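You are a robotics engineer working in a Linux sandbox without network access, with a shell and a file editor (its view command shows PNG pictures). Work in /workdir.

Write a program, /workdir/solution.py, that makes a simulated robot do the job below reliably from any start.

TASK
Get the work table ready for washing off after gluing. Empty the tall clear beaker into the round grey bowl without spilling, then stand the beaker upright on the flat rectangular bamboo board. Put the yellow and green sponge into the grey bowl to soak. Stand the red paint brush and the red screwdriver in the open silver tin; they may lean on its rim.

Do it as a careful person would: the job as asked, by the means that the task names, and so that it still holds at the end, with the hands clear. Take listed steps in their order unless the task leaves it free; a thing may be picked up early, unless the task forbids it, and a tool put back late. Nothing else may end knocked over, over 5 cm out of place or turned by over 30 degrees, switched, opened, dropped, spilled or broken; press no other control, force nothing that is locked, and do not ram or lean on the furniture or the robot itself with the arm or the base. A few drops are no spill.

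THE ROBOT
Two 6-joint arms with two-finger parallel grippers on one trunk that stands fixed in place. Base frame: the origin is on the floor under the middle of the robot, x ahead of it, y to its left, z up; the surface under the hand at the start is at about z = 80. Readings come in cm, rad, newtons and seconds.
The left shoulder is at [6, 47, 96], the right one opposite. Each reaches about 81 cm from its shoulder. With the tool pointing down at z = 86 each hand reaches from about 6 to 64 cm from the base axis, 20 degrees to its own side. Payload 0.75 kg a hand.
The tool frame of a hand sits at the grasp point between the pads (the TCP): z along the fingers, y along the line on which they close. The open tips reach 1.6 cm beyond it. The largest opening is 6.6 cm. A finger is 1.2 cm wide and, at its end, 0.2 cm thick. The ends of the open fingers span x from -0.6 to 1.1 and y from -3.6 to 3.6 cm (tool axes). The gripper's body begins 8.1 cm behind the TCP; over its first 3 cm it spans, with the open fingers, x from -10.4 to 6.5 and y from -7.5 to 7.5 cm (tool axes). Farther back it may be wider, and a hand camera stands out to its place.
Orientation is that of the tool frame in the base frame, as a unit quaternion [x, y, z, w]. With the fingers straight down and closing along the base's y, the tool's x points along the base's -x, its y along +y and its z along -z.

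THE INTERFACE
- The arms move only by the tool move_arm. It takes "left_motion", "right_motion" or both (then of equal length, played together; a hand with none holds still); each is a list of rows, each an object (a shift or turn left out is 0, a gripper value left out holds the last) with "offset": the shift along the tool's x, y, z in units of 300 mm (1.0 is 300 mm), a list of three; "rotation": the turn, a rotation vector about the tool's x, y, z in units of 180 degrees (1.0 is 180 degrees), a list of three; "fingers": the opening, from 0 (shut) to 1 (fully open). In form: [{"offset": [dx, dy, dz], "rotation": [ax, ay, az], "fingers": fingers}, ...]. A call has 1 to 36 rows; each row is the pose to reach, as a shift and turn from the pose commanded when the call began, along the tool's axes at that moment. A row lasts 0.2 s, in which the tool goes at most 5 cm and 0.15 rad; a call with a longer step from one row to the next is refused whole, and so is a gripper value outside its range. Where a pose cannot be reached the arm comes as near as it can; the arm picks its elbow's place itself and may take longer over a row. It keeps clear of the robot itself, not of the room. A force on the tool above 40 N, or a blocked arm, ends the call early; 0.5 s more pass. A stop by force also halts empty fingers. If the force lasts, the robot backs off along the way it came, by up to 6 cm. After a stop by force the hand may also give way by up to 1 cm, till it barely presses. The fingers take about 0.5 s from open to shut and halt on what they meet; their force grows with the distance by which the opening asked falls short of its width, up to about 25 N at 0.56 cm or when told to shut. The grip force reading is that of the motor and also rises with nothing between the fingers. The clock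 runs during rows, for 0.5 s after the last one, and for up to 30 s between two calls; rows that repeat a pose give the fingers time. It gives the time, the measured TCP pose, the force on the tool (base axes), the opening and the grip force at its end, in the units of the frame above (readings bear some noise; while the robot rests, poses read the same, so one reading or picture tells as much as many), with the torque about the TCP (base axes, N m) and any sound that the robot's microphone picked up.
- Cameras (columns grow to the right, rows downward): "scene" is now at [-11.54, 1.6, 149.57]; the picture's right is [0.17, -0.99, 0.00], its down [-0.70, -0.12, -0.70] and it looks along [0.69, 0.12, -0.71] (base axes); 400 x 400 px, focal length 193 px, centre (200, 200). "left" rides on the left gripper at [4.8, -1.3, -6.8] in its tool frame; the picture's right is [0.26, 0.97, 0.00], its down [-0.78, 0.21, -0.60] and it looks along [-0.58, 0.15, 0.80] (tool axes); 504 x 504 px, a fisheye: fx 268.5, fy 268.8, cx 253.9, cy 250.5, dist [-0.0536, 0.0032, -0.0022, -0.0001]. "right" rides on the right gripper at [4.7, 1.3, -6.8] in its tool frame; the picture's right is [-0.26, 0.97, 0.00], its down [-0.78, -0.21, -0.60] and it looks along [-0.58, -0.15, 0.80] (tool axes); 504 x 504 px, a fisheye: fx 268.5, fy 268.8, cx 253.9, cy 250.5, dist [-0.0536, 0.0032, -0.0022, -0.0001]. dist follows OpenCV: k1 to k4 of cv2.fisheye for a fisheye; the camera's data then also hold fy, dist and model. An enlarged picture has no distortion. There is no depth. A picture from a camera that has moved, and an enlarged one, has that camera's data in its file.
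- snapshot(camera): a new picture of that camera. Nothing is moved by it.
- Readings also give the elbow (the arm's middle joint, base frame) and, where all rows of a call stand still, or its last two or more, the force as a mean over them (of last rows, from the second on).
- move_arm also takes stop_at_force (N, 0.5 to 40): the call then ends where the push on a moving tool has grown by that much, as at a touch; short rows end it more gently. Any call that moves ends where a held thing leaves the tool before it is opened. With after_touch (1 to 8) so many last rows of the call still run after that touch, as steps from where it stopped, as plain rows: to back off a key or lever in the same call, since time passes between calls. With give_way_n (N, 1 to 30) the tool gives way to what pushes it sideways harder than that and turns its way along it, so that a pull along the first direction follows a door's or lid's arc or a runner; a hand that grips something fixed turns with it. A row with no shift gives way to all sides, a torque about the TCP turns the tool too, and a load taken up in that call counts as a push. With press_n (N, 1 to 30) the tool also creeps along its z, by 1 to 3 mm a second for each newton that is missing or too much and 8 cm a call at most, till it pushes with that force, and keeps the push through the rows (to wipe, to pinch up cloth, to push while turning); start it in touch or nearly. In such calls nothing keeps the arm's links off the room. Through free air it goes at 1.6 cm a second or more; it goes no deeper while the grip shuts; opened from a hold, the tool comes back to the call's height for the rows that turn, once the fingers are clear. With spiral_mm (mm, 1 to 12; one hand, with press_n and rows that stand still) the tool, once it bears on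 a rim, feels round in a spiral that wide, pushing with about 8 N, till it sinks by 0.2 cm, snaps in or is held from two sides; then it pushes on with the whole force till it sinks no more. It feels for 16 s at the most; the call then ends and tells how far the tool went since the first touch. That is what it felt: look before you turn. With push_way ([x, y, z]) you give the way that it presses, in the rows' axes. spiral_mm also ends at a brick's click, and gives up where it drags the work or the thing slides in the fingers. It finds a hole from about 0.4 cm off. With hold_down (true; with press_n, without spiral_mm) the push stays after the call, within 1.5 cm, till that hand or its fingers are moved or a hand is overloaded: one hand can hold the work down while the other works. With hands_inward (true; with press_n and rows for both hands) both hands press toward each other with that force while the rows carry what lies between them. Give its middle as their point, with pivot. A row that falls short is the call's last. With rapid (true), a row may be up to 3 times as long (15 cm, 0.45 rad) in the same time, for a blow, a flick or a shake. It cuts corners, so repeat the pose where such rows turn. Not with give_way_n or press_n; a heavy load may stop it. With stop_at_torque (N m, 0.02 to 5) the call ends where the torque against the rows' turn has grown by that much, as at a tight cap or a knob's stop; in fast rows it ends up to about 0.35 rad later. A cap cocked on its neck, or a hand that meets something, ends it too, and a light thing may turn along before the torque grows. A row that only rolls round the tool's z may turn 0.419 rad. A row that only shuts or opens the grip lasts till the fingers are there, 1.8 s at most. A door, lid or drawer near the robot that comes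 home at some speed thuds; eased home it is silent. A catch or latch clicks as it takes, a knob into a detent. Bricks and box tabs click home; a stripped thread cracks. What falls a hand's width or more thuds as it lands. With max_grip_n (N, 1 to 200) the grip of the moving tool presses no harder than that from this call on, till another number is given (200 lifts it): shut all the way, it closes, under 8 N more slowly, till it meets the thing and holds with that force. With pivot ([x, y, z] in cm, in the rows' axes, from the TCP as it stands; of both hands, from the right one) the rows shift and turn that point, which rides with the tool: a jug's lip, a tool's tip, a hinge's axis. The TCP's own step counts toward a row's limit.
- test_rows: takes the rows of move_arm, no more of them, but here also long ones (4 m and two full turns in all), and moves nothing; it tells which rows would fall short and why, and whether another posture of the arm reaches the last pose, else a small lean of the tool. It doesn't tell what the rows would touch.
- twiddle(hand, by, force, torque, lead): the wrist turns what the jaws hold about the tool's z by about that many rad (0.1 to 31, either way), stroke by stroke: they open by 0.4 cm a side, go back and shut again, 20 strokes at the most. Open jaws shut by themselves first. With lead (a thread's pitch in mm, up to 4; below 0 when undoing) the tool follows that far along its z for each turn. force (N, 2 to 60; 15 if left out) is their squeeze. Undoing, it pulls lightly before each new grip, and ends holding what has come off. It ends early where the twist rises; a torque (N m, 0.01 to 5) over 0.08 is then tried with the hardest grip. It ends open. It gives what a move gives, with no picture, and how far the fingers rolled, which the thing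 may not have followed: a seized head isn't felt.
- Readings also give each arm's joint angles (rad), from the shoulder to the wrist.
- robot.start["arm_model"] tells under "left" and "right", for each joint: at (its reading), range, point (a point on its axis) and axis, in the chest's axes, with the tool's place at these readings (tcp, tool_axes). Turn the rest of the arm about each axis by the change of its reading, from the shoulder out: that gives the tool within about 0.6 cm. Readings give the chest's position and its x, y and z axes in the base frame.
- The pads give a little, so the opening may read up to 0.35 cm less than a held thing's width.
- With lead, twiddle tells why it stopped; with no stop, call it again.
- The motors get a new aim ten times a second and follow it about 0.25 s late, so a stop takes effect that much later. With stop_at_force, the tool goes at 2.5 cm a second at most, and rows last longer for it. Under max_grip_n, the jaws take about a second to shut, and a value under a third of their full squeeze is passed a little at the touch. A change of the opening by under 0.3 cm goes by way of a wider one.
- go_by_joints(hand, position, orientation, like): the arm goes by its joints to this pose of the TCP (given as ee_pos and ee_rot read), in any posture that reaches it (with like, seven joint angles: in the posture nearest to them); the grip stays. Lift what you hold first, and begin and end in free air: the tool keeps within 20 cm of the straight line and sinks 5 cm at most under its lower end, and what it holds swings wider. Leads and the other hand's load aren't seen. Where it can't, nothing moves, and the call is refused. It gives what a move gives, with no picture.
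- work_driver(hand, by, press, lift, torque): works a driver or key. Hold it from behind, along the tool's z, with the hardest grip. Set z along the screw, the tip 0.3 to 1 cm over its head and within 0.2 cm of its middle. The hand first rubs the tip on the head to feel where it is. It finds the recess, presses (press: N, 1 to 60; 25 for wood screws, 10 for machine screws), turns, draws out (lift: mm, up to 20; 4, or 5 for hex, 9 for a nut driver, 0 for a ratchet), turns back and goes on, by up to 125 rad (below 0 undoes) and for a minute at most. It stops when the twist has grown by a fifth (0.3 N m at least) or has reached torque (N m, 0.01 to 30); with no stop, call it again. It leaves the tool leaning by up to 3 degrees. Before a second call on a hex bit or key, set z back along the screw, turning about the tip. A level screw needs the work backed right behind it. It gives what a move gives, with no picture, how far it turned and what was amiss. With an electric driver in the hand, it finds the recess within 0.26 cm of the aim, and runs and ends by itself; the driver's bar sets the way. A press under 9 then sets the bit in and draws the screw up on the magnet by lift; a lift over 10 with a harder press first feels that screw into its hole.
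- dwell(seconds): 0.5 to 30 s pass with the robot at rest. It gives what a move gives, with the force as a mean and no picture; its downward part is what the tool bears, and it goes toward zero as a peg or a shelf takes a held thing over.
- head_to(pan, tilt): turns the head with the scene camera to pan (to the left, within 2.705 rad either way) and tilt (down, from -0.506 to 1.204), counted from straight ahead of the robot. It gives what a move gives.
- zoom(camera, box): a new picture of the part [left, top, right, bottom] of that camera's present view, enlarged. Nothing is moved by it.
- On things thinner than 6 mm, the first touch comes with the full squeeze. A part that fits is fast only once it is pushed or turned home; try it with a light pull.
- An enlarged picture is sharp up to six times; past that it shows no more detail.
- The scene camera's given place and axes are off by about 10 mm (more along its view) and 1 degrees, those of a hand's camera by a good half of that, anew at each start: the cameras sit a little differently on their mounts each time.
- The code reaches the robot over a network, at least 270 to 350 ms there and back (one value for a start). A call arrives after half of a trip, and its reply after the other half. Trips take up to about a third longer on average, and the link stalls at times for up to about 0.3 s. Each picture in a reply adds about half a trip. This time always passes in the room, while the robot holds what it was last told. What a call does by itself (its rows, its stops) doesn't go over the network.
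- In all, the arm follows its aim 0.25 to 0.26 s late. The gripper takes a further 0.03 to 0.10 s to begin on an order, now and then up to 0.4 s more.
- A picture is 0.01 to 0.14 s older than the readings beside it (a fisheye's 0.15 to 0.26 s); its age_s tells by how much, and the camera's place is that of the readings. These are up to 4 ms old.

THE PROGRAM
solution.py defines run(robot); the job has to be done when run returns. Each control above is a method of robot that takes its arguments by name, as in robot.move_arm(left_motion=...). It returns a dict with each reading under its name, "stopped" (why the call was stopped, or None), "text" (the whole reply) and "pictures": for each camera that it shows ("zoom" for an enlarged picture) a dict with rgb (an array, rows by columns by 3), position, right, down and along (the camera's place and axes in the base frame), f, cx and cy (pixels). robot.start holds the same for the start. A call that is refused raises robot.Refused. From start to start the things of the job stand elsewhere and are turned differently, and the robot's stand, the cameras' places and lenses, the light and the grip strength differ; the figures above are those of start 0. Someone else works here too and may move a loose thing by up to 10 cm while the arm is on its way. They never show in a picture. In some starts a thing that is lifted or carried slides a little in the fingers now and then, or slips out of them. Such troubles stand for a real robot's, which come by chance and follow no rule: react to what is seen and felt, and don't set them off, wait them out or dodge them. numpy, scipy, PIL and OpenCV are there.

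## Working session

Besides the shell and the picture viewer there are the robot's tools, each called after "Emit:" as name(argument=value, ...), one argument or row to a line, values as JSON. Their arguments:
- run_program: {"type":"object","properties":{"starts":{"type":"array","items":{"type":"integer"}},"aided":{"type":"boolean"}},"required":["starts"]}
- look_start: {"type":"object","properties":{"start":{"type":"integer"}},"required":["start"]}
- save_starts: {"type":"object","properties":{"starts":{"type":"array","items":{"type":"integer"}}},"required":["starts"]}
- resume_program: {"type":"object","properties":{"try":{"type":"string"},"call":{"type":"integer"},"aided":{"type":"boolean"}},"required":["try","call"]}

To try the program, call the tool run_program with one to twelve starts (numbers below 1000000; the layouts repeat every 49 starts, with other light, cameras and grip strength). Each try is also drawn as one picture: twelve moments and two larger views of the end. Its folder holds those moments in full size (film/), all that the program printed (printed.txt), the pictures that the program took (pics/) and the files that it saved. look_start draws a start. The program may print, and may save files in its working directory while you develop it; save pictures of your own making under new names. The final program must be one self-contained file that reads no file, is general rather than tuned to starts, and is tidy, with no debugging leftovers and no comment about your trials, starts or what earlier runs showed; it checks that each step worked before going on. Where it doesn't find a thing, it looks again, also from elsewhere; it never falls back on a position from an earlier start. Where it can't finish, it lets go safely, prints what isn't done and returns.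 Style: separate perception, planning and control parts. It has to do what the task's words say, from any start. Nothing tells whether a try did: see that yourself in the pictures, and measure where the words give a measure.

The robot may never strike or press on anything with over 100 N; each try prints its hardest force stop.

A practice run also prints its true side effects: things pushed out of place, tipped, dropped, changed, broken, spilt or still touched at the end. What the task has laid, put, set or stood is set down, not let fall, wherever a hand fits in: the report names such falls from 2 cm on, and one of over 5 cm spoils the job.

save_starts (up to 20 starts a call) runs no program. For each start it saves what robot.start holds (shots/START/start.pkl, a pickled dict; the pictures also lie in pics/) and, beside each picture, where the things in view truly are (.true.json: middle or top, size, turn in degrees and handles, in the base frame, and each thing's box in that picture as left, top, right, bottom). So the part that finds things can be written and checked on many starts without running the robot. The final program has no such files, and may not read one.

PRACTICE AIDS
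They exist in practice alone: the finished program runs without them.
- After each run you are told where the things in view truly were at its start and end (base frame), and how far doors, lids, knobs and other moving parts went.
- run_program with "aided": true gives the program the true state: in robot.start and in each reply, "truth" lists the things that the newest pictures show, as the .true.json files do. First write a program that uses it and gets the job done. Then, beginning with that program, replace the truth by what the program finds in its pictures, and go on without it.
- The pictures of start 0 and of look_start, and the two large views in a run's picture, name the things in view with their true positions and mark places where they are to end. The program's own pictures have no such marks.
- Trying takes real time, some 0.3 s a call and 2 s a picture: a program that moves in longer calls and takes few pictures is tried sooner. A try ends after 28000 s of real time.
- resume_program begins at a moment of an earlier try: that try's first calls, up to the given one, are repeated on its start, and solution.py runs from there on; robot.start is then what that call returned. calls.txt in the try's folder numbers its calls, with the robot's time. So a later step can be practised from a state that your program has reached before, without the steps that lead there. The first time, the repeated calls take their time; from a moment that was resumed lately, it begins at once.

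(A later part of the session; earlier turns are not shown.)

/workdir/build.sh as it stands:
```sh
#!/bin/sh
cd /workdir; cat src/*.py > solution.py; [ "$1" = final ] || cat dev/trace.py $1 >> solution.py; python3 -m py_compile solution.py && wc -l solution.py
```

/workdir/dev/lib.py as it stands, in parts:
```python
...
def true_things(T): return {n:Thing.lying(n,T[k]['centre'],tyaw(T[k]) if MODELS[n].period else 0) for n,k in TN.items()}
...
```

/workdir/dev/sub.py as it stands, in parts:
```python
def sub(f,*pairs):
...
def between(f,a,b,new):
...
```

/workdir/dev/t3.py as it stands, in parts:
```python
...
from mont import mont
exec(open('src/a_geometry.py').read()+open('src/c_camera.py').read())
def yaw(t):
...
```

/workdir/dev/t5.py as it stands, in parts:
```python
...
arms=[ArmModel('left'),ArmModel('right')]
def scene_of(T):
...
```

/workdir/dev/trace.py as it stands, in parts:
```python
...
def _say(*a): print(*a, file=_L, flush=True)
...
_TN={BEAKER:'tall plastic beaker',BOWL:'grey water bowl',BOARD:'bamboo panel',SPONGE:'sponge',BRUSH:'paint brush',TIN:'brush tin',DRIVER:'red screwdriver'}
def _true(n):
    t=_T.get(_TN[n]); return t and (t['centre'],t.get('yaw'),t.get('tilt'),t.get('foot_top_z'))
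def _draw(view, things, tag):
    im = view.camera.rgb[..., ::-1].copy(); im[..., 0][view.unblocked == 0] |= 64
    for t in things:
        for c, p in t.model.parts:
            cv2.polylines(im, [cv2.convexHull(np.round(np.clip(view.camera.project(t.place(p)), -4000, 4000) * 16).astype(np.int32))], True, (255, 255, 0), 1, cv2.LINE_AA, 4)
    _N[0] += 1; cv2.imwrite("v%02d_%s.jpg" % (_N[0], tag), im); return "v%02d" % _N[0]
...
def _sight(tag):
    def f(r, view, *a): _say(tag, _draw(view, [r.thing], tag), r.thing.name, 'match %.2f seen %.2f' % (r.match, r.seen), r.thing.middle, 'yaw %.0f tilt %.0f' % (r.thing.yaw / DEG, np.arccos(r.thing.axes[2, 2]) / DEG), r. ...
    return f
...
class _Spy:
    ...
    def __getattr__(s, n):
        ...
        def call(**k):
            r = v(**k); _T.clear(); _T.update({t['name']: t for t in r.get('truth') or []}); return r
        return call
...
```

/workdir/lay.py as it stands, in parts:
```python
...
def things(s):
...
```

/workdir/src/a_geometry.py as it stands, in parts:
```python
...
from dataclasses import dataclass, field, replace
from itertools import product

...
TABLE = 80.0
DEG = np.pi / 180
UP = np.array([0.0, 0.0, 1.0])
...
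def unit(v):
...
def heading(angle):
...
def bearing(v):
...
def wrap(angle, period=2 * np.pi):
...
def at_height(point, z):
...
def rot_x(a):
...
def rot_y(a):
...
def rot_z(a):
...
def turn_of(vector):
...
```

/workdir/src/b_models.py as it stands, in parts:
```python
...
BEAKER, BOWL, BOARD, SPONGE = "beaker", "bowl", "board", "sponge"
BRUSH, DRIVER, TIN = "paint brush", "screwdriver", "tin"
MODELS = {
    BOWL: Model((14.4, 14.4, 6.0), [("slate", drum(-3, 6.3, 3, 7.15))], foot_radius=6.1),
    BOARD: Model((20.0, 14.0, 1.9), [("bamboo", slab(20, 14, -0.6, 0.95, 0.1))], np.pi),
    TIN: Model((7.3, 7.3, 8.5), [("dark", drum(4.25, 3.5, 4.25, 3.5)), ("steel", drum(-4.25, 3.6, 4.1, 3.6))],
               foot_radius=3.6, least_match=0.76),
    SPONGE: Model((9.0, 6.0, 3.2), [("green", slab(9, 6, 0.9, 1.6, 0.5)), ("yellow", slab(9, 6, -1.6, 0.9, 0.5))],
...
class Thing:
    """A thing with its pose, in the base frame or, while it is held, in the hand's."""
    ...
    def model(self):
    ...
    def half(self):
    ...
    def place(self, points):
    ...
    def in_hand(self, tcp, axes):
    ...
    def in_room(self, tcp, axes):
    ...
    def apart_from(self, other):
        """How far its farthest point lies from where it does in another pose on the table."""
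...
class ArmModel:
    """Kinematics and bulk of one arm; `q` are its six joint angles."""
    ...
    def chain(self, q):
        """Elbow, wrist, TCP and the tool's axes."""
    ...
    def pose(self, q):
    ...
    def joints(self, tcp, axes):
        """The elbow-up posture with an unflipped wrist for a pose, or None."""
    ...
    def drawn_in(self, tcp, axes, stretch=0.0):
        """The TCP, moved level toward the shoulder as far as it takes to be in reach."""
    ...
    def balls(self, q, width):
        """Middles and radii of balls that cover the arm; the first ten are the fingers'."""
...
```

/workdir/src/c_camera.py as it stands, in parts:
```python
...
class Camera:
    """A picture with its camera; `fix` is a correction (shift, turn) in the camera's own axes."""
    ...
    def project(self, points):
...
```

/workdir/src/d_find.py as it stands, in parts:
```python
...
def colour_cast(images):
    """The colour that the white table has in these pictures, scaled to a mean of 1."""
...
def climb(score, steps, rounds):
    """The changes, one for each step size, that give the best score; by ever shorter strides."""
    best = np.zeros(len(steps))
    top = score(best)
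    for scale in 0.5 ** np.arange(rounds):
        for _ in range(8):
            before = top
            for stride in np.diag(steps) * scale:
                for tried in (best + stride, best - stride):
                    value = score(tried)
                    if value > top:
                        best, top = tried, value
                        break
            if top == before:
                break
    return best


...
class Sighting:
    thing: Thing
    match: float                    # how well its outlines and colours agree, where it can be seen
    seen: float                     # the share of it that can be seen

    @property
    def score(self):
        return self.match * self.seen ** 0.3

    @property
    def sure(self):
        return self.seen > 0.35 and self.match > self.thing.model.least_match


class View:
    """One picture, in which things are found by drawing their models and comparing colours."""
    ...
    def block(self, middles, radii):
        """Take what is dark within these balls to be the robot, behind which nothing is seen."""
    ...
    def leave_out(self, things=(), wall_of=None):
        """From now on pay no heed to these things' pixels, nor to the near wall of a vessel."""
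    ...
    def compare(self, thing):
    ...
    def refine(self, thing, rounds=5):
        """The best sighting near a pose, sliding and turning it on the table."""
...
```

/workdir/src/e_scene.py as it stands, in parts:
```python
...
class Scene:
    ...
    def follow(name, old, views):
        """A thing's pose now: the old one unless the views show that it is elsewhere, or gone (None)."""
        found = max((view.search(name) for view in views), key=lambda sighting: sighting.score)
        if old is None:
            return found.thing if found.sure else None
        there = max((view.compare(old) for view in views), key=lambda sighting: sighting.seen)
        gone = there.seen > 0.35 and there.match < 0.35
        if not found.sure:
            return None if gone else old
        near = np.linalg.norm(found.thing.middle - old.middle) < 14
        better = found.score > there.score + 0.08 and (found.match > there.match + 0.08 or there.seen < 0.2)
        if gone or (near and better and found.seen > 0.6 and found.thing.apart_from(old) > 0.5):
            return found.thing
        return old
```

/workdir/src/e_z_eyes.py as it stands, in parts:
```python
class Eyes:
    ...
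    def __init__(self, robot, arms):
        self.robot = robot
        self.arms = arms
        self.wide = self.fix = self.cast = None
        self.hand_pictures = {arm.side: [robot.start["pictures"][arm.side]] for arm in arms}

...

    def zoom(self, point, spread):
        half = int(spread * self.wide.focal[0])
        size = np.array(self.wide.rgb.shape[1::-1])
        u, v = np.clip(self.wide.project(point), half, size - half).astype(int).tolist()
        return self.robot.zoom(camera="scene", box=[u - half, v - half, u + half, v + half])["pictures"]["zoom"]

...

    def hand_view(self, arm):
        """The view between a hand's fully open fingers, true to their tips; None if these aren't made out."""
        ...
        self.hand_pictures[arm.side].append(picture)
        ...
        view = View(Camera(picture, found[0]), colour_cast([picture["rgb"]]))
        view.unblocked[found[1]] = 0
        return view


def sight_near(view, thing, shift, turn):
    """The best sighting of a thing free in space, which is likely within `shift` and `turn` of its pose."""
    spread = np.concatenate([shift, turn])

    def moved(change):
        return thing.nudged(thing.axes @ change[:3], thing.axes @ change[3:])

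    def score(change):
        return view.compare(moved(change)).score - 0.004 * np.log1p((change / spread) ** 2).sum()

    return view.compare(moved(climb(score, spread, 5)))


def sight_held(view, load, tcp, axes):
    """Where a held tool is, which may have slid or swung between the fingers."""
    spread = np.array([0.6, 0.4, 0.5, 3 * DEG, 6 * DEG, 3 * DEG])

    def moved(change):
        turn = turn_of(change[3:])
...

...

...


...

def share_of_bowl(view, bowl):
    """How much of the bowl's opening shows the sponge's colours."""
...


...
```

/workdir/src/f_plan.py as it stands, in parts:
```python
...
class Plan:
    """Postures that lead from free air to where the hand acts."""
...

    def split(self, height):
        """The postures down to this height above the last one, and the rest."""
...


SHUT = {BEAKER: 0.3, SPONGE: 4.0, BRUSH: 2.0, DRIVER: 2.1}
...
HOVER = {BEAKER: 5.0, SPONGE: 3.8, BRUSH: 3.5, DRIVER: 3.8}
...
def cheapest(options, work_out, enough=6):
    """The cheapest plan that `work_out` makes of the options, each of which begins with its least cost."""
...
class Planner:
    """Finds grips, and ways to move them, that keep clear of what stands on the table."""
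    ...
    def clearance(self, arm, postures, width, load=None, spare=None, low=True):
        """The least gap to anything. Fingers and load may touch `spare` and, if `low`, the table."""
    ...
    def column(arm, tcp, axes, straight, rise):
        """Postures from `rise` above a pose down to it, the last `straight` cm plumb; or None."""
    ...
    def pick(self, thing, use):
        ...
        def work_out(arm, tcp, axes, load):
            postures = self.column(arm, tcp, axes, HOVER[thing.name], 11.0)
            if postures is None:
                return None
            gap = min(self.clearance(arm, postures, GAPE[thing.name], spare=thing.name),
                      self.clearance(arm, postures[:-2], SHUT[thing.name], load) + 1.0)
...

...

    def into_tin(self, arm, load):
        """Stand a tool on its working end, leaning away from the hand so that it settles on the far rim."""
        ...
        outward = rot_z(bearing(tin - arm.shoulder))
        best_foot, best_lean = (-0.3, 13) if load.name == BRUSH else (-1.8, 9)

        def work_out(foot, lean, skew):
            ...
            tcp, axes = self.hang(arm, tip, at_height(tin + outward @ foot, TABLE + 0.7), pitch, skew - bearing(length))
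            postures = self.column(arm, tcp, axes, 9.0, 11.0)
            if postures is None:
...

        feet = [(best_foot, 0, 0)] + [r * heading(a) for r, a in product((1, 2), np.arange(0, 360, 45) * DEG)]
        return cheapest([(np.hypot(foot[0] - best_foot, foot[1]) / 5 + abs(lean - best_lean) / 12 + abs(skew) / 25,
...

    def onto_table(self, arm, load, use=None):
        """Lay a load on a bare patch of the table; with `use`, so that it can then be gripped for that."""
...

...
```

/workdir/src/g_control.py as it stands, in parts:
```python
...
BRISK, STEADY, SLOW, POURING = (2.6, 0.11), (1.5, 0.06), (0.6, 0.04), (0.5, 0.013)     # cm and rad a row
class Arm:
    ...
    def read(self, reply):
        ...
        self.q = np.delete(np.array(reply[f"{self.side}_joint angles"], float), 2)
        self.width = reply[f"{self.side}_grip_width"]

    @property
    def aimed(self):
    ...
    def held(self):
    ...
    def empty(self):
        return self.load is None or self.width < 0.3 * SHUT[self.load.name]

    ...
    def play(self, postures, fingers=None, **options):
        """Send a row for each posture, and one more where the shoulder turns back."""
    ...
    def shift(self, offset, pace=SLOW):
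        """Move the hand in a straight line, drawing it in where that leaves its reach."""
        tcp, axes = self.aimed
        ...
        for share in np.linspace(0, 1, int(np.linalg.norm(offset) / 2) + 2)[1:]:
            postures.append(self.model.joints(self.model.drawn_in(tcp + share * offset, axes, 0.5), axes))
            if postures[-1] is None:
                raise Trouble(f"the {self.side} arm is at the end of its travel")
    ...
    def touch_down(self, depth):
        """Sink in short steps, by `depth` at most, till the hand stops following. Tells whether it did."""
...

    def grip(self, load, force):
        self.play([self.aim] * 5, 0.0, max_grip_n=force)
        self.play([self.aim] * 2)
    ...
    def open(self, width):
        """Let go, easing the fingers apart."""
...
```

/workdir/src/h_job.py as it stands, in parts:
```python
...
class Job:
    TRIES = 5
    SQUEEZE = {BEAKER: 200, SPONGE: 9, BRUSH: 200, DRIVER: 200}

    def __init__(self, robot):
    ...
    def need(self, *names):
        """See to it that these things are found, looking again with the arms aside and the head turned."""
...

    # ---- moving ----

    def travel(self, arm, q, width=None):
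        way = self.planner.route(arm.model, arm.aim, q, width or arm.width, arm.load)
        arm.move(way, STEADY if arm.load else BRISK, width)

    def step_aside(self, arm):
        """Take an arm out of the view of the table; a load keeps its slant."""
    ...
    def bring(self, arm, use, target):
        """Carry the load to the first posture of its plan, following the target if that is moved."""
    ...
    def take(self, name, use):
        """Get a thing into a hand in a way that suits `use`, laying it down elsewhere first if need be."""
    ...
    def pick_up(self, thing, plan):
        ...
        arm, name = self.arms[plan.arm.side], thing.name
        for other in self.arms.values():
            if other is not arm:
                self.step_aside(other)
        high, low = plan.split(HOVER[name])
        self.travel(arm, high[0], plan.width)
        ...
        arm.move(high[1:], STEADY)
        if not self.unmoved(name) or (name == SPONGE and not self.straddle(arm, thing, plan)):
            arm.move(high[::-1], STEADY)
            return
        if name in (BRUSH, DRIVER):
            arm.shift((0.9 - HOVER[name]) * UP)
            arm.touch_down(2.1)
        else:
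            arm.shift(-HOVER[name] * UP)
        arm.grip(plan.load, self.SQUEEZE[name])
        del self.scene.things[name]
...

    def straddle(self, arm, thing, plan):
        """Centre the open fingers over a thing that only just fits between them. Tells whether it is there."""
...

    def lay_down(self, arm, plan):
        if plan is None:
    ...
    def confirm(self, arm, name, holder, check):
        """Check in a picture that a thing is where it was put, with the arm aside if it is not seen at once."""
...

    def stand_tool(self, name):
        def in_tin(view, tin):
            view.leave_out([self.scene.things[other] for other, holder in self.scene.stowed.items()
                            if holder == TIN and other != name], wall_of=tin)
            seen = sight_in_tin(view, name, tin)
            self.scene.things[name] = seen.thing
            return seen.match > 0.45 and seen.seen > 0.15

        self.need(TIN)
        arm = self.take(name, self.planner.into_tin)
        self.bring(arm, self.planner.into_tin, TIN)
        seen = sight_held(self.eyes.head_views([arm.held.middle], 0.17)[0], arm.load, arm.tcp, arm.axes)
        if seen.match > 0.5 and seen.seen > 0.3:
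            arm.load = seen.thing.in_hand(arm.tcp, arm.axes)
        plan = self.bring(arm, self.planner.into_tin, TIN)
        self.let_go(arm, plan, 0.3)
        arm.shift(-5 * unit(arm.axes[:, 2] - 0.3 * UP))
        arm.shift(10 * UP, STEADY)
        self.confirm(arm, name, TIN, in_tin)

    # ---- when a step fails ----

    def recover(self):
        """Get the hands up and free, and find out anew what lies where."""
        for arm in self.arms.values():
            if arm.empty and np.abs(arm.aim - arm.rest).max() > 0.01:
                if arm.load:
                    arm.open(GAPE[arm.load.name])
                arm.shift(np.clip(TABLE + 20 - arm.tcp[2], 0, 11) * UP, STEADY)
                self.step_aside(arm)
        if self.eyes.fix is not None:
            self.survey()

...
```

View /workdir/pics/a.png

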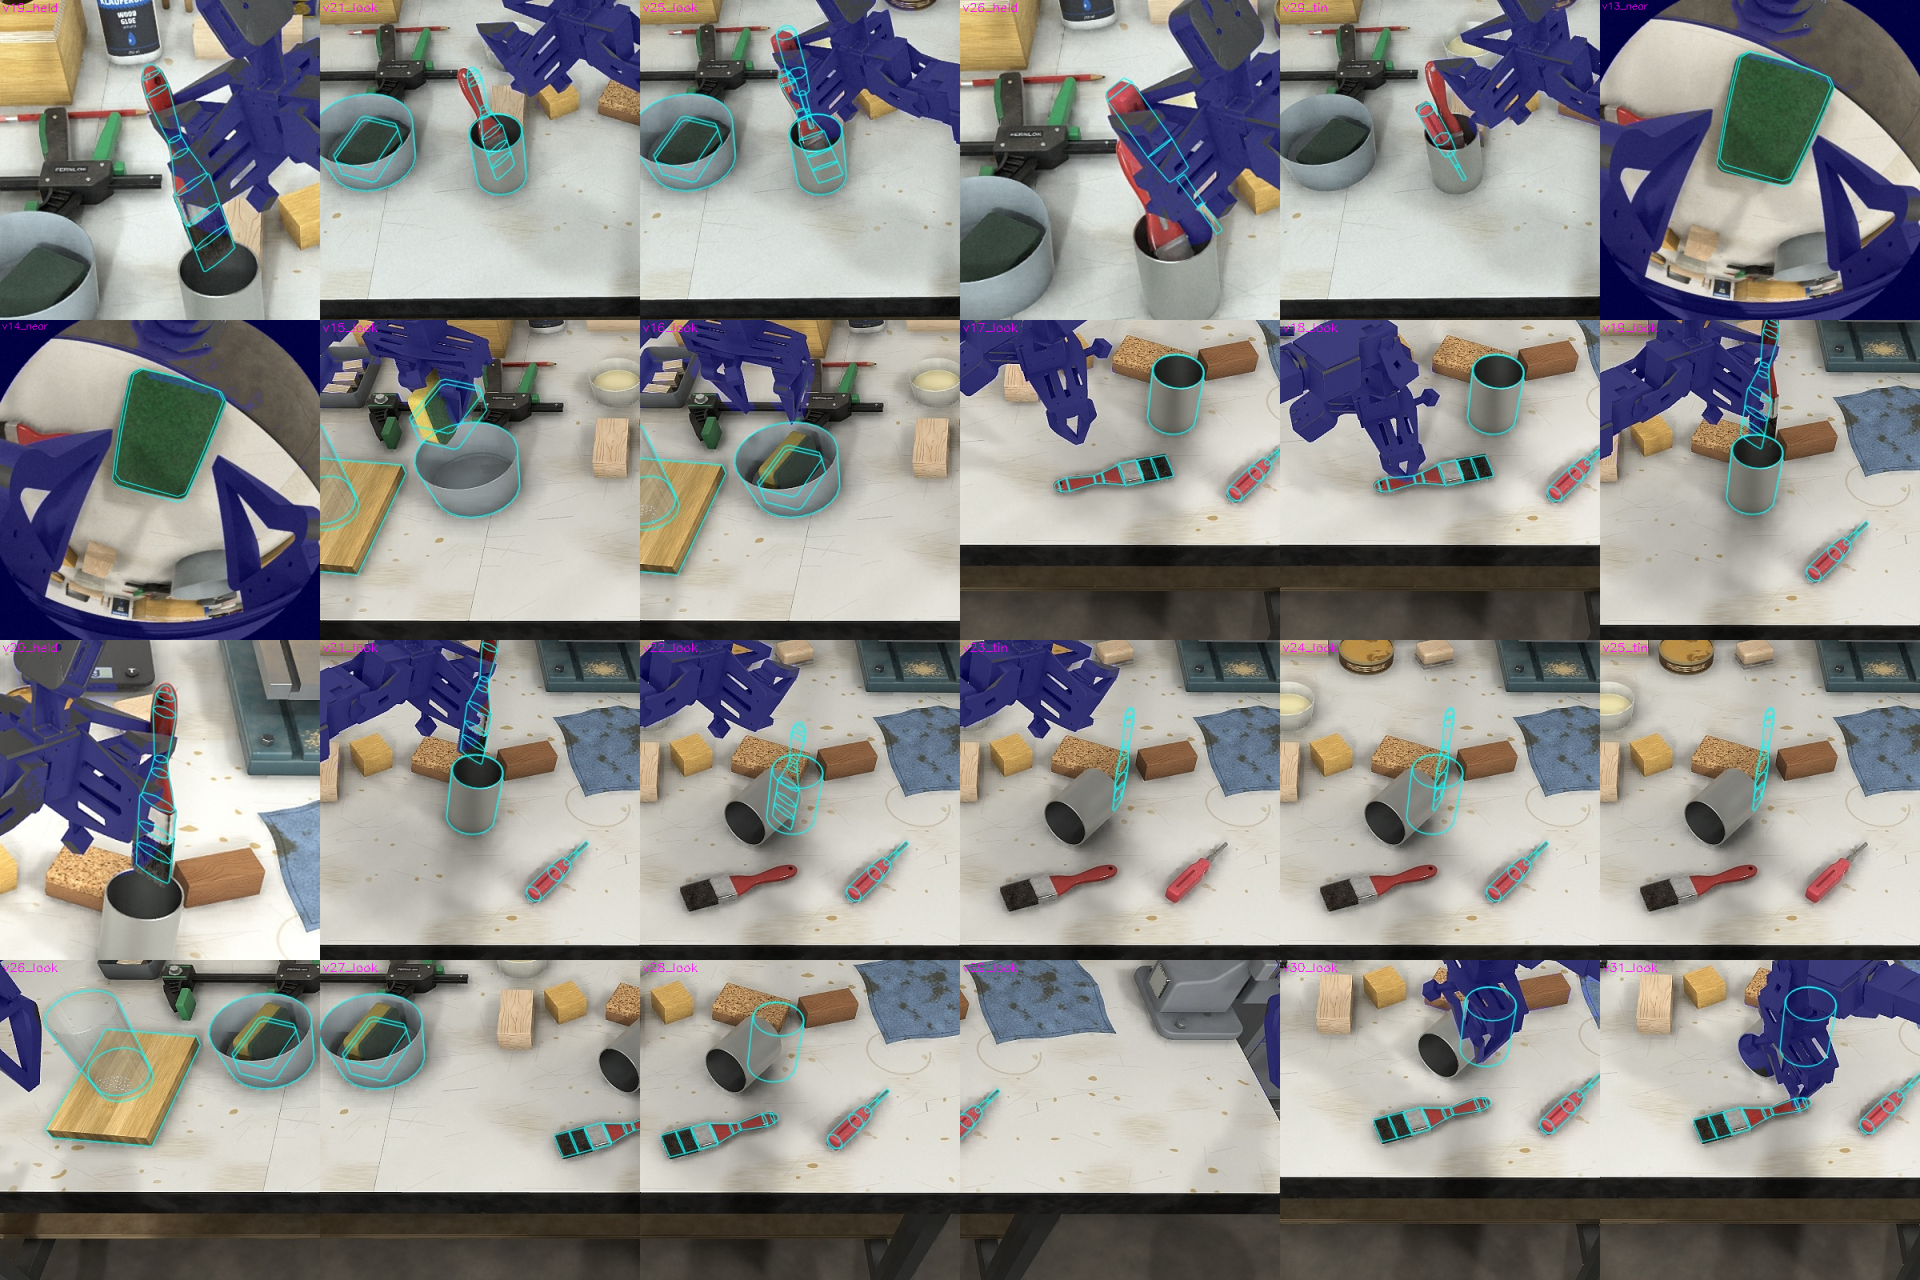

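```bash
cd /workdir && f(){ sed 's/  */ /g; s/move<//; s/shift<//' | cut -c1-190; }; grep -A18 'held v20' runs/012_start12/trace.txt | f; echo; grep -A8 'near v14' runs/012_start12/trace.txt | f;echo; grep -A13 'near v13' runs/012_start38/trace.txt | f; ls runs/012_start12/film runs/012_start38/film | tr '\n' ' '
```

```text
held v20 paint brush match 0.71 seen 0.57 [ 57.55 -12.24 100.17] yaw -105 tilt 92 [-0.02 -0.06 -1. ] ('tip shift', array([ 0.19, -1.39, 0.48])) ([56.8, -12.1, 100.4], -116.0, 91, [92.1, 108.
 m l 177.2 travel<bring [ 57. -10.4 104.8] err [-0.46 -0.21 0.72] F [-2. 1. -9.] w 1.98 31.5 q [ 0.01 0.24 -0.08] 
look look<unmoved<bring v21 
 held paint brush [ 57.15 -11.41 100.67] ([56.4, -11.2, 101.1], 131.0, 87, [92.8, 109.4])
 m l 180.3 let_go<stand_tool [ 57.2 -10.6 96.3] err [-0.29 -0.3 0.96] F [ 3. -4. 1.] w 1.98 31.4 q [ 0.06 0.03 -0.13] 
 m l 181.6 let_go [ 57.2 -10.6 95.3] err [-0.28 -0.36 1.38] F [ 6. -4. 9.] w 1.98 30.8 q [ 0.07 0.01 -0.15] 
 m l 182.8 touch_down [ 57.2 -10.6 95. ] err [-0.33 -0.22 -0.2 ] F [ 7. -5. 5.] w 1.95 30.7 q [ 0.08 0.01 -0.15] 
 m l 184.0 touch_down [ 57.2 -10.6 94.7] err [-0.35 -0.16 -0.11] F [ 7. -5. 6.] w 1.95 30.0 q [ 0.08 0. -0.14] 
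 m l 185.3 touch_down [ 57.2 -10.6 94.4] err [-0.35 -0.16 -0.32] F [-7. 6. 5.] w 1.95 30.9 q [ 0.07 0. -0.14] 
 m l 186.5 touch_down [ 57.2 -10.6 94.1] err [-0.35 -0.14 -0.62] F [-14. 14. 4.] w 1.95 30.5 q [ 0.06 -0. -0.12] 
 m l 187.8 touch_down [ 57.2 -10.6 93.8] err [-0.31 -0.13 -0.34] F [-4. 4. 4.] w 1.95 30.4 q [ 0.04 -0.01 -0.1 ] 
 m l 189.0 touch_down [ 57.2 -10.6 93.5] err [-0.3 -0.13 -0.04] F [ 4. -4. 5.] w 1.95 30.5 q [ 0.01 -0.02 -0.08] 
touch True 93.42 80.38
 m l 191.1 open<let_go<stand_tool [ 57.2 -10.6 93.5] err [-0.3 -0.16 -0.07] F [ 3. -3. 1.] w 2.75 0.1 q [ 0.02 -0.02 -0.09] 
 m l 192.8 open<let_go<stand_tool [ 57.2 -10.6 93.5] err [-0.3 -0.16 -0.08] F [ 2. -2. 1.] w 4.35 0.0 q [ 0.02 -0.02 -0.09] 
 m l 195.6 stand_tool [54.3 -7.4 95.9] err [-0.25 -0.14 0.7 ] F [ 17. -22. -5.] w 4.35 0.0 q [-0.04 -0.15 -0.03] 
 m l 198.1 stand_tool [ 54.3 -7.4 105.9] err [-0.15 -0.05 1.03] F [ 0. 2. -8.] w 4.35 0.1 q [ 0.01 0.1 -0.07] 
look look<confirm<stand_tool v22 
tin v23 paint brush match 0.03 seen 0.77 [ 61.28 -13.66 88.53] yaw -24 tilt 90 [ 0.06 -0.03 -1. ] ([45.0, -4.6, 80.6], 110.0, 0, [80.0, 81.3])

near v14 sponge match 0.98 seen 0.95 [40.42 10.81 81.85] yaw -167 tilt 6 [-0.98 -0.22 -0.02] ([40.2, 10.3, 81.6], None, None, None)
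 m l 105.2 pick_up [40.3 10.9 82.3] err [ 0.09 -0.19 0.25] F [ 4. -4. 8.] w 6.59 0.1 q [0. 1.09 1.02] 
 m l 109.9 grip<pick_up<take [40.3 10.9 82.3] err [-0.22 0.15 -0.52] F [-7. 9. 1.] w 2.34 5.9 q [0. 1.09 1.02] 
 m l 111.1 grip<pick_up<take [40.3 10.9 82.3] err [-0.21 0.14 -0.53] F [-7. 7. 2.] w 2.34 5.8 q [0. 1.09 1.02] 
 m l 113.5 pick_up [40.3 10.9 86.1] err [ 0.11 -0.16 0.43] F [-2. 0. -9.] w 2.34 6.5 q [0. 1.18 1.02] 
 m l 115.6 pick_up<take [40.4 10.4 93.3] err [-0.06 -0.25 0.38] F [-1. 3. -9.] w 2.34 6.0 q [0. 1.39 1.03] 
 m l 120.8 travel<bring [59.6 30. 93.9] err [0.05 0. 0.01] F [-29. 8. -6.] w 2.34 5.9 q [0. 1.64 0. ] 
look look<unmoved<bring v15 
 held sponge [59.4 30.07 93.21] ([59.2, 30.0, 95.4], None, None, None)

near v13 sponge match 0.92 seen 0.75 [51.92 -2.8 81.6 ] yaw 88 tilt 3 [ 0.04 1. -0. ] ([51.9, -2.6, 81.6], None, None, None)
 m l 98.8 pick_up [51.8 -1. 82.6] err [ 0.02 -0.2 0.57] F [ 5. -2. 8.] w 6.6 0.4 q [ 0.57 0.98 -1.12] 
 m l 102.2 grip<pick_up<take [51.8 -1. 82.6] err [ 0.02 -0.2 0.19] F [13. -9. 7.] w 4.03 6.8 q [ 0.58 0.97 -1.12] 
 m l 103.6 grip<pick_up<take [51.8 -1. 82.6] err [ 0.02 -0.17 0.23] F [-7. 6. 6.] w 3.56 6.9 q [ 0.58 0.97 -1.12] 
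 m l 106.3 pick_up [51.8 -1. 86.4] err [-0.04 -0.13 0.64] F [ 1. -1. -9.] w 1.71 6.2 q [ 0.54 1.06 -1.05] 
 m l 108.3 pick_up<take [51.2 -0.5 93.6] err [ 0.01 -0.2 0.96] F [ 18. -14. -3.] w 1.05 7.4 q [ 0.5 1.19 -0.97] 
TROUBLE the sponge is no longer between the fingers
 m l 109.7 open<recover [51.2 -0.5 93.6] err [-0.12 -0.17 1.14] F [ 4. -3. 2.] w 1.98 2.7 q [ 0.51 1.19 -0.97] stopped in row 2 (left hand): the force on the tool passed its limit at 40 N (t
TROUBLE the left arm stopped: stopped in row 2 (left hand): the force on the tool passed its limit at 40 N (the readings are from after the stop); the commanded pose is now the measured one
 m l 112.0 recover [ 50.2 0. 100. ] err [-0.09 -0.11 2.62] F [12. -9. -2.] w 1.98 2.7 q [ 0.48 1.3 -0.91] ['stops so far: 1, the hardest at 40 N']
 m l 116.8 travel<step_aside [ 24. 36. 114.] err [-0.46 0.21 0.4 ] F [ 8. -7. 9.] w 6.6 0.0 q [ 0.01 1.85 -0. ] ['heard: thud', 'stops so far: 1, the hardest at 40 N']
look look<survey<recover v14 [('sponge', [57.7, 10.8, 83.0], 73)]
PICK sponge left cost 9.1 lean [-23. 12.]
 m l 124.5 travel<pick_up [55.4 9.7 97.1] err [0.09 0.01 2.02] F [-27. 16. -7.] w 6.6 0.1 q [ 0.37 1.38 -1.4 ] ['stops so far: 1, the hardest at 40 N']
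runs/012_start12/film: 00_0s.png 01_19s.png 02_45s.png 03_62s.png 04_79s.png 05_102s.png 06_127s.png 07_151s.png 08_180s.png 09_205s.png 10_242s.png 11_282s.png  runs/012_start38/film: 00_0s.png 01_25s.png 02_51s.png 03_77s.png 04_106s.png 05_124s.png 06_157s.png 07_186s.png 08_236s.png 09_293s.png 10_347s.png 11_424s.png 
```

```bash
cd /workdir/dev && python3 - <<'EOF'
from sub import *
between('e_z_eyes.py','def sight_held','def share_of_bowl','''def compare_in(views, thing):
    """One sighting from several views, each counting as far as it shows the thing."""
    sightings = [view.compare(thing) for view in views]
    seen = sum(sighting.seen for sighting in sightings)
    return Sighting(thing, sum(s.match * s.seen for s in sightings) / (seen + 1e-6), seen / len(views))


def sight_held(views, load, tcp, axes):
    """Where a held tool is: the hand is not quite where it reads, and the tool may have slid or swung."""
    spread = np.array([0.7, 0.5, 0.5, 3 * DEG, 6 * DEG, 4 * DEG])

    def moved(change):
        turn = turn_of(change[3:])
        return Thing(load.name, turn @ load.middle + change[:3], turn @ load.axes).in_room(tcp, axes)

    def score(change):
        return compare_in(views, moved(change)).score - 0.008 * np.log1p((change / spread) ** 2).sum()

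    starts = [np.array([slide, 0, out, 0, swing * DEG, 0])
              for slide, out, swing in product((-1.2, 0, 1.2), (-0.7, 0, 0.7), range(-36, 37, 6))]
    ends = [start + climb(lambda change: score(start + change), spread, 4)
            for start in sorted(starts, key=score)[-2:]]
    return compare_in(views, moved(max(ends, key=score)))


def sight_in_tin(views, name, tin):
    """The best sighting of a tool that stands on the tin's floor and leans on its rim."""
    length, _, thickness = MODELS[name].size

    def standing(toward, back, aside, spin):
        foot = at_height(tin.middle + rot_z(toward) @ np.clip([-back, aside, 0], -3.2, 3.2), TABLE + 0.2)
        rest = at_height(tin.middle + heading(toward) * (tin.half[0] - 0.4 - thickness / 2), tin.top)
        way = unit(rest - foot)
        axes = rot_z(bearing(way)) @ rot_y(np.pi / 2 + np.arccos(way[2])) @ rot_x(spin)
        return compare_in(views, Thing(name, foot + way * length / 2, axes))

    starts = product(np.arange(0, 360, 15) * DEG, (-1.5, 0, 1.5, 3), (0,), (0, np.pi / 2))
    starts = sorted(map(np.array, starts), key=lambda start: -standing(*start).score)[:4]
    return max((standing(*start + climb(lambda change: standing(*start + change).score, [0.15, 0.8, 0.8, 0.4], 3))
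                for start in starts), key=lambda sighting: sighting.score)


''')
sub('e_z_eyes.py','''        view.unblocked[found[1]] = 0
        return view
''','''        view.unblocked[found[1]] = 0
        return view

    def side_views(self, arm, point, landmark):
        """A hand camera's enlarged view of a point, turned true by a known thing in it; none if that isn't seen."""
        mount = self.hand_pictures[arm.side][0]
        tcp, axes = self.first_pose[arm.side]
        pixel = Camera(mount).project(tcp + axes @ arm.axes.T @ (point - arm.tcp))
        picture = self.enlarge(arm.side, mount, pixel, 115)
        view = self.masked(View(Camera(picture), colour_cast([picture["rgb"]])), [arm])

        def sighting(change):
            view.camera = Camera(picture, np.array([0, 0, *change]))
            return view.compare(landmark)

        start = max((np.array([0, x, y, 0]) * DEG for x, y in product(np.arange(-9, 10, 1.5), repeat=2)),
                    key=lambda change: sighting(change).score)
        best = start + climb(lambda change: sighting(start + change).score, [0.8, DEG, DEG, 3 * DEG], 5)
        if sighting(best).score < 0.6:
            return []
        return [self.masked(view, [other for other in self.arms if other is not arm])]
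''','''        self.hand_pictures =''','''        self.first_pose = {arm.side: (arm.tcp, arm.axes) for arm in arms}
        self.hand_pictures =''')
between('e_z_eyes.py','    def zoom(self','    def hand_view','''    def enlarge(self, camera, whole, pixel, half):
        u, v = np.clip(pixel, half, np.array(whole["rgb"].shape[1::-1]) - half).astype(int).tolist()
        return self.robot.zoom(camera=camera, box=[u - half, v - half, u + half, v + half])["pictures"]["zoom"]

    def zoom(self, point, spread):
        return self.enlarge("scene", self.wide.picture, self.wide.project(point), int(spread * self.wide.focal[0]))

    @staticmethod
    def masked(view, arms):
        for arm in arms:
            middles, radii = arm.model.balls(arm.q, arm.width)
            view.block(middles, 1.25 * radii + 0.7)
        return view

    def head_views(self, points, spread=0.25):
        pictures = [self.zoom(point, spread) for point in points]
        if self.cast is None:
            self.cast = colour_cast([picture["rgb"] for picture in pictures])
        return [self.masked(View(Camera(picture, self.fix), self.cast), self.arms) for picture in pictures]

''')
between('e_scene.py','        gone = there.seen',None,'''        gone = there.seen > 0.45 and there.match < MODELS[name].least_match - 0.15
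        elsewhere = (found.sure and np.linalg.norm(found.thing.middle - old.middle) < 14
                     and found.thing.apart_from(old) > 0.5 and found.score > there.score + 0.08
                     and (found.match > there.match + 0.08 or there.seen < 0.2))
        if not gone and not elsewhere:
            return old
        return found.thing if found.sure and found.seen > 0.6 else None
''')
sub('d_find.py','''        for _ in range(8):
            before = top
            for stride in np.diag(steps) * scale:''','''        for sweep in range(10):
            before = top
            for stride in directions[sweep % 2] * steps * scale:''',
'''            if top == before:
                break
    return best''','''            if top == before and sweep:
                break
    return best''',
'''    best = np.zeros(len(steps))
''','''    best = np.zeros(len(steps))
    straight = np.eye(len(steps))
    slanted = [(a + sign * b) * 0.7 for a, b in combinations(straight, 2) for sign in (1, -1)]
    directions = straight, np.array(slanted)
''')
sub('a_geometry.py','import product','import combinations, product')
sub('f_plan.py','''(-0.3, 13) if load.name == BRUSH else (-1.8, 9)''','''(0.0, 10) if load.name == BRUSH else (-1.6, 8)''',
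'''        feet = [(best_foot, 0, 0)] + [r * heading(a) for r, a in product((1, 2), np.arange(0, 360, 45) * DEG)]''',
'''        offsets = (0.6,) if load.name == BRUSH else (0.8, 1.8)
        feet = [(best_foot, 0, 0)] + [r * heading(a) for r, a in product(offsets, np.arange(0, 360, 45) * DEG)]''',
'''    def into_tin(self, arm, load):''','''    def into_tin(self, arm, load, reserve=1.5):''',
'''            if postures is None:
                return None
            gap = min(self.clearance(arm, postures[-1:]''','''            if postures is None or np.any(arm.drawn_in(tcp + 9 * UP, axes, -reserve) != tcp + 9 * UP):
                return None
            gap = min(self.clearance(arm, postures[-1:]''',
'self.column(arm, tcp, axes, 9.0, 11.0)','self.column(arm, tcp, axes, 9.0, 11.5)',
'''    def onto_table(''','''    def lookout(self, arm, point, facing):
        """A posture, well clear of everything, whose hand camera looks at a point from near a bearing."""
        def work_out(way, elevation, roll):
            axes = rot_z(way) @ rot_y(-np.pi / 2 - elevation) @ rot_z(roll) @ rot_y(8 * DEG)
            q = arm.joints(point + 36 * rot_z(way) @ rot_y(-elevation)[:, 0], axes)
            if q is None or q[0] < 0.1 or arm.chain(q)[1][0] > 52 or abs(q[4]) < 0.4:
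                return None
            return self.clearance(arm, [q], ArmModel.OPEN, low=False) > 6 and Plan(arm, [q], abs(q[5]) / 20, None, 0)

        ways, rolls = np.arange(0, 360, 10) * DEG, np.arange(0, 360, 45) * DEG
        return cheapest([(abs(abs(wrap(way - facing)) - 0.7) + abs(elevation - 0.7), way, elevation, roll)
                         for way, elevation, roll in product(ways, (0.7, 0.9), rolls)], work_out, 10)

    def onto_table(''')
sub('g_control.py','''        self.width = reply[f"{self.side}_grip_width"]
''','''        self.width = reply[f"{self.side}_grip_width"]
        self.squeeze = reply[f"{self.side}_grasp_force"]
''','self.load is None or self.width < 0.3 * SHUT[self.load.name]','self.load is None or self.width < 0.3 * SHUT[self.load.name] or self.squeeze < 1.0',
'''            postures.append(self.model.joints(self.model.drawn_in(tcp + share * offset, axes, 0.5), axes))
''','''            point = tcp + share * offset
            swung = rot_z(bearing(point - self.model.shoulder) - bearing(tcp - self.model.shoulder)) @ axes
            postures.append(self.model.joints(self.model.drawn_in(point, swung, 0.5), swung))
''','''Move the hand in a straight line, drawing it in where that leaves its reach.''','''Move the hand in a line, swinging it along with the arm and drawing it in where it leaves its reach.''',
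'''    def grip(self, load, force):
        self.play([self.aim] * 5, 0.0, max_grip_n=force)''','''    def grip(self, load):
        """Shut the fingers on a thing: hard, or on the sponge just enough to dent it."""
        width, force = (2.9, 7) if load.name == SPONGE else (0.0, 200)
        self.play([self.aim] * 5, width / ArmModel.OPEN, max_grip_n=force)''')
sub('h_job.py','''    SQUEEZE = {BEAKER: 200, SPONGE: 9, BRUSH: 200, DRIVER: 200}
''','','arm.grip(plan.load, self.SQUEEZE[name])','arm.grip(plan.load)',
'self.straddle(arm, thing, plan)):','self.straddle(arm, thing)):',
'''        if name in (BRUSH, DRIVER):
            arm.shift((0.9 - HOVER[name]) * UP)
            arm.touch_down(2.1)
        else:
            arm.shift(-HOVER[name] * UP)
''','''        drop = (plan.goal[0][2] - arm.aimed[0][2]) * UP
        if name in (BRUSH, DRIVER):
            arm.shift(drop + 1.2 * UP)
            arm.touch_down(2.4)
        else:
            arm.shift(drop)
''','high, low = plan.split(HOVER[name])','high = plan.above(HOVER[name])')
between('f_plan.py','    def split','SHUT =','''    @property
    def goal(self):
        return self.arm.pose(self.postures[-1])

    def above(self, height):
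        """The postures down to this height above the goal."""
        return [q for q in self.postures if self.arm.pose(q)[0][2] > self.goal[0][2] + height - 0.01]


''')
between('h_job.py','    def straddle','    def lay_down','''    def straddle(self, arm, thing):
        """Centre the fingertips over a thing that only just fits between them. Tells whether it is there."""
        for look in range(6):
            view = self.eyes.hand_view(arm)
            if view is None:
                break
            seen = sight_near(view, view.refine(thing, 2).thing, [0.8, 0.8, 0.4], np.array([3, 3, 5]) * DEG)
            across = heading(seen.thing.yaw + np.pi / 2)
            top = seen.thing.place(thing.axes.T @ UP * (thing.top - thing.middle[2]))
            gap = top - arm.tcp - ArmModel.TIP * arm.axes[:, 2]
            if seen.match < 0.35 or abs(gap @ across) > 2:
                return False
            room = -gap[2] - abs(arm.axes[2, 1]) * ArmModel.OPEN / 2
            if abs(gap @ across) < 0.1 + 0.02 * look and room < 1.1:
                break
            arm.shift(gap @ across * across * (0.7 if look else 1) - np.clip(room - 0.7, 0.05, 0.8) * UP)
        return True

    def let_go(self, arm, plan, press):
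        """Lower the load by its plan till it rests (`press` cm beyond at most) and open. Gives its pose."""
        goal = arm.load.in_room(*plan.goal)
        nose = [goal.half[0], 0, 0] if goal.axes[2, 0] < -0.7 else [0, 0, 0]
        for height in (10.3, 9.4, 7.0, 4.0, 1.5) if any(nose) else (5.0, 1.5):
            drift = at_height(goal.place(nose) - arm.held.place(nose), 0)
            arm.shift(drift * (np.linalg.norm(drift) > 0.2) + (plan.goal[0][2] + height - arm.aimed[0][2]) * UP)
        arm.touch_down(arm.tcp[2] - plan.goal[0][2] + press)
        thing = self.scene.things[arm.load.name] = arm.held
        arm.open(plan.width)
        return thing

''')
between('h_job.py','    def stand_tool','    # ---- when a step','''    def stand_tool(self, name):
        def tin_views(height):
            tin = self.scene.things[TIN]
            views = self.eyes.head_views([tin.middle + height * UP], 0.18)
            views += self.eyes.side_views(watcher, tin.middle + 8 * UP, tin) if post else []
            for view in views:
                view.leave_out([self.scene.things[other] for other, holder in self.scene.stowed.items()
                                if holder == TIN and other != name], wall_of=tin)
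            return views

        def in_tin(_, tin):
            seen = sight_in_tin(tin_views(6), name, tin)
            self.scene.things[name] = seen.thing
            return seen.match > 0.45 and seen.seen > 0.15

        self.need(TIN)
        arm = self.take(name, self.planner.into_tin)
        watcher = self.other(arm)
        self.bring(arm, self.planner.into_tin, TIN)
        post = self.planner.lookout(watcher.model, self.scene.things[TIN].middle + 8 * UP, bearing(arm.axes[:, 2]))
        if post:
            self.travel(watcher, post.postures[0], ArmModel.OPEN)
        seen = sight_held(tin_views(12), arm.load, arm.tcp, arm.axes)
        if seen.match > 0.5 and seen.seen > 0.3:
            arm.load = seen.thing.in_hand(arm.tcp, arm.axes)
        plan = self.bring(arm, lambda model, load: self.planner.into_tin(model, load, 0.0), TIN)
        self.let_go(arm, plan, 0.3)
        arm.shift(-5 * unit(arm.axes[:, 2] - 0.3 * UP))
        arm.shift(10 * UP, STEADY)
        self.confirm(arm, name, TIN, in_tin)

''')
sub('h_job.py','''        for other in self.arms.values():
            if other is not arm:
                self.step_aside(other)
''','''        self.step_aside(self.other(arm))
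''','''    # ---- moving ----
''','''    # ---- moving ----

    def other(self, arm):
        return self.arms["right" if arm.side == "left" else "left"]
''')
s=open('trace.py').read()
s=s.replace("_say(tag, _draw(view, [r.thing], tag),","_say(tag, [_draw(v, [r.thing], tag) for v in (view if isinstance(view, list) else [view])],")
s=s.replace("""r.thing.middle, 'yaw %.0f tilt %.0f' % (r.thing.yaw / DEG, np.arccos(r.thing.axes[2, 2]) / DEG), r.thing.axes[:, 0], ""","""r.thing.middle.round(1), 'tilt %.0f' % (np.arccos(r.thing.axes[2, 2] if tag == 'near' else -r.thing.axes[2, 0]) / DEG), """).replace("_true(r.thing.name) or '')","_tiperr(r.thing))")
s=s.replace("def _draw(","""def _tiperr(th):
    t=_T.get(_TN[th.name])
    if not t or th.name not in (BRUSH, DRIVER): return ''
    d=rot_z(t['yaw']*DEG)@rot_y(min(t['tilt'],180-t['tilt'])*DEG)[:,0]
    return 'err mid %s tip %s'%((th.middle-t['centre']).round(1),(th.place([th.half[0],0,0])-t['centre']-d*th.half[0]).round(1))
def _draw(""")
s=s.replace("_T.clear(); ","")
open('trace.py','w').write(s)
EOF
cd .. && ./build.sh && cat > dev/t7.py <<'EOF'
from t5 import *
for s in range(0,49,3):
    S=scene_of(true_things(things(s)));P=Planner(S,arms);t=S.things[TIN].middle;o=[]
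    for a,b in(arms,arms[::-1]):
        p=P.lookout(a,t+8*UP,bearing(t-b.shoulder))
        o.append(p and (a.chain(p.postures[0])[1].round(),round(wrap(bearing(p.goal[0]-t)-bearing(t-b.shoulder))/DEG),p.postures[0][3:]))
    print(s,t[:2],*[' '.join(map(str,x)) if x else None for x in o])
EOF
python3 dev/t7.py
```

```text
1588 solution.py
0 [51.3 10.6] [ 46.  43. 138.] 48 [ 0.5  1.9 -1.1] [ 51. -30. 130.] -51 [ 0.7  1.7 -1. ]
3 [56.3 -7.5] [ 51.  34. 130.] 62 [ 0.7  1.6 -0.2] [ 48. -41. 136.] -53 [ 0.6  1.6 -2.6]
6 [53.2 -4.5] [ 51.  37. 130.] 48 [ 0.7  1.5 -2. ] [ 39. -43. 130.] -63 [ 0.7  1.4 -1.1]
9 [ 51.  -17.6] [ 49.  24. 130.] 57 [ 0.6  1.5 -1.7] [ 20. -44. 130.] -85 [ 0.3  1.2 -0.5]
12 [ 58.9 -12.6] [ 50.  28. 130.] 67 [ 0.6  1.4 -1.7] [ 44. -42. 137.] -72 [ 0.5  1.7 -0. ]
15 [57.2 -8.1] [ 52.  33. 130.] 63 [ 0.7  1.6 -0.2] [ 48. -42. 136.] -53 [ 0.6  1.7 -2.6]
18 [ 53.  -11.4] [ 51.  30. 130.] 53 [ 0.7  1.5 -1.8] [ 44. -43. 137.] -59 [ 0.6  1.8 -0.2]
21 [53. -9.] [ 51.  32. 130.] 51 [ 0.7  1.5 -1.9] [ 47. -41. 138.] -50 [ 0.5  1.9 -1. ]
24 [45.6 -7.4] [ 48.  35. 128.] 45 [0.9 1.6 0.3] [ 48. -41. 137.] -36 [ 0.7  2.  -0.3]
27 [51.5 -8.6] [ 52.  32. 130.] 50 [ 0.7  1.7 -1.1] [ 48. -42. 137.] -49 [ 0.6  1.9 -0.2]
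30 [49.7 -2. ] [ 52.  39. 130.] 44 [ 0.8  1.8 -0.5] [ 44. -43. 130.] -52 [ 0.8  1.6 -0.5]
33 [54.2 -6.9] [ 51.  36. 128.] 50 [ 0.8  1.4 -2.8] [ 47. -39. 137.] -52 [ 0.5  1.7 -1.8]
36 [49.1 -7.8] [ 51.  34. 130.] 48 [ 0.8  1.7 -0.4] [ 47. -41. 137.] -38 [ 0.6  1.8 -2. ]
39 [46.4 -2.3] [ 49.  40. 128.] 42 [0.9 1.7 0.2] [ 41. -43. 130.] -49 [ 0.8  1.6 -0.5]
42 [ 49.7 -11.5] [ 52.  30. 130.] 51 [ 0.8  1.7 -0.3] [ 40. -43. 137.] -57 [ 0.6  1.7 -0.2]
45 [48.1 -5. ] [ 51.  38. 128.] 45 [0.9 1.7 0.3] [ 50. -41. 135.] -39 [0.8 1.9 1.2]
48 [51.6 -2.6] [ 52.  38. 130.] 46 [ 0.7  1.7 -1.2] [ 45. -43. 130.] -53 [ 0.7  1.5 -1.2]
```

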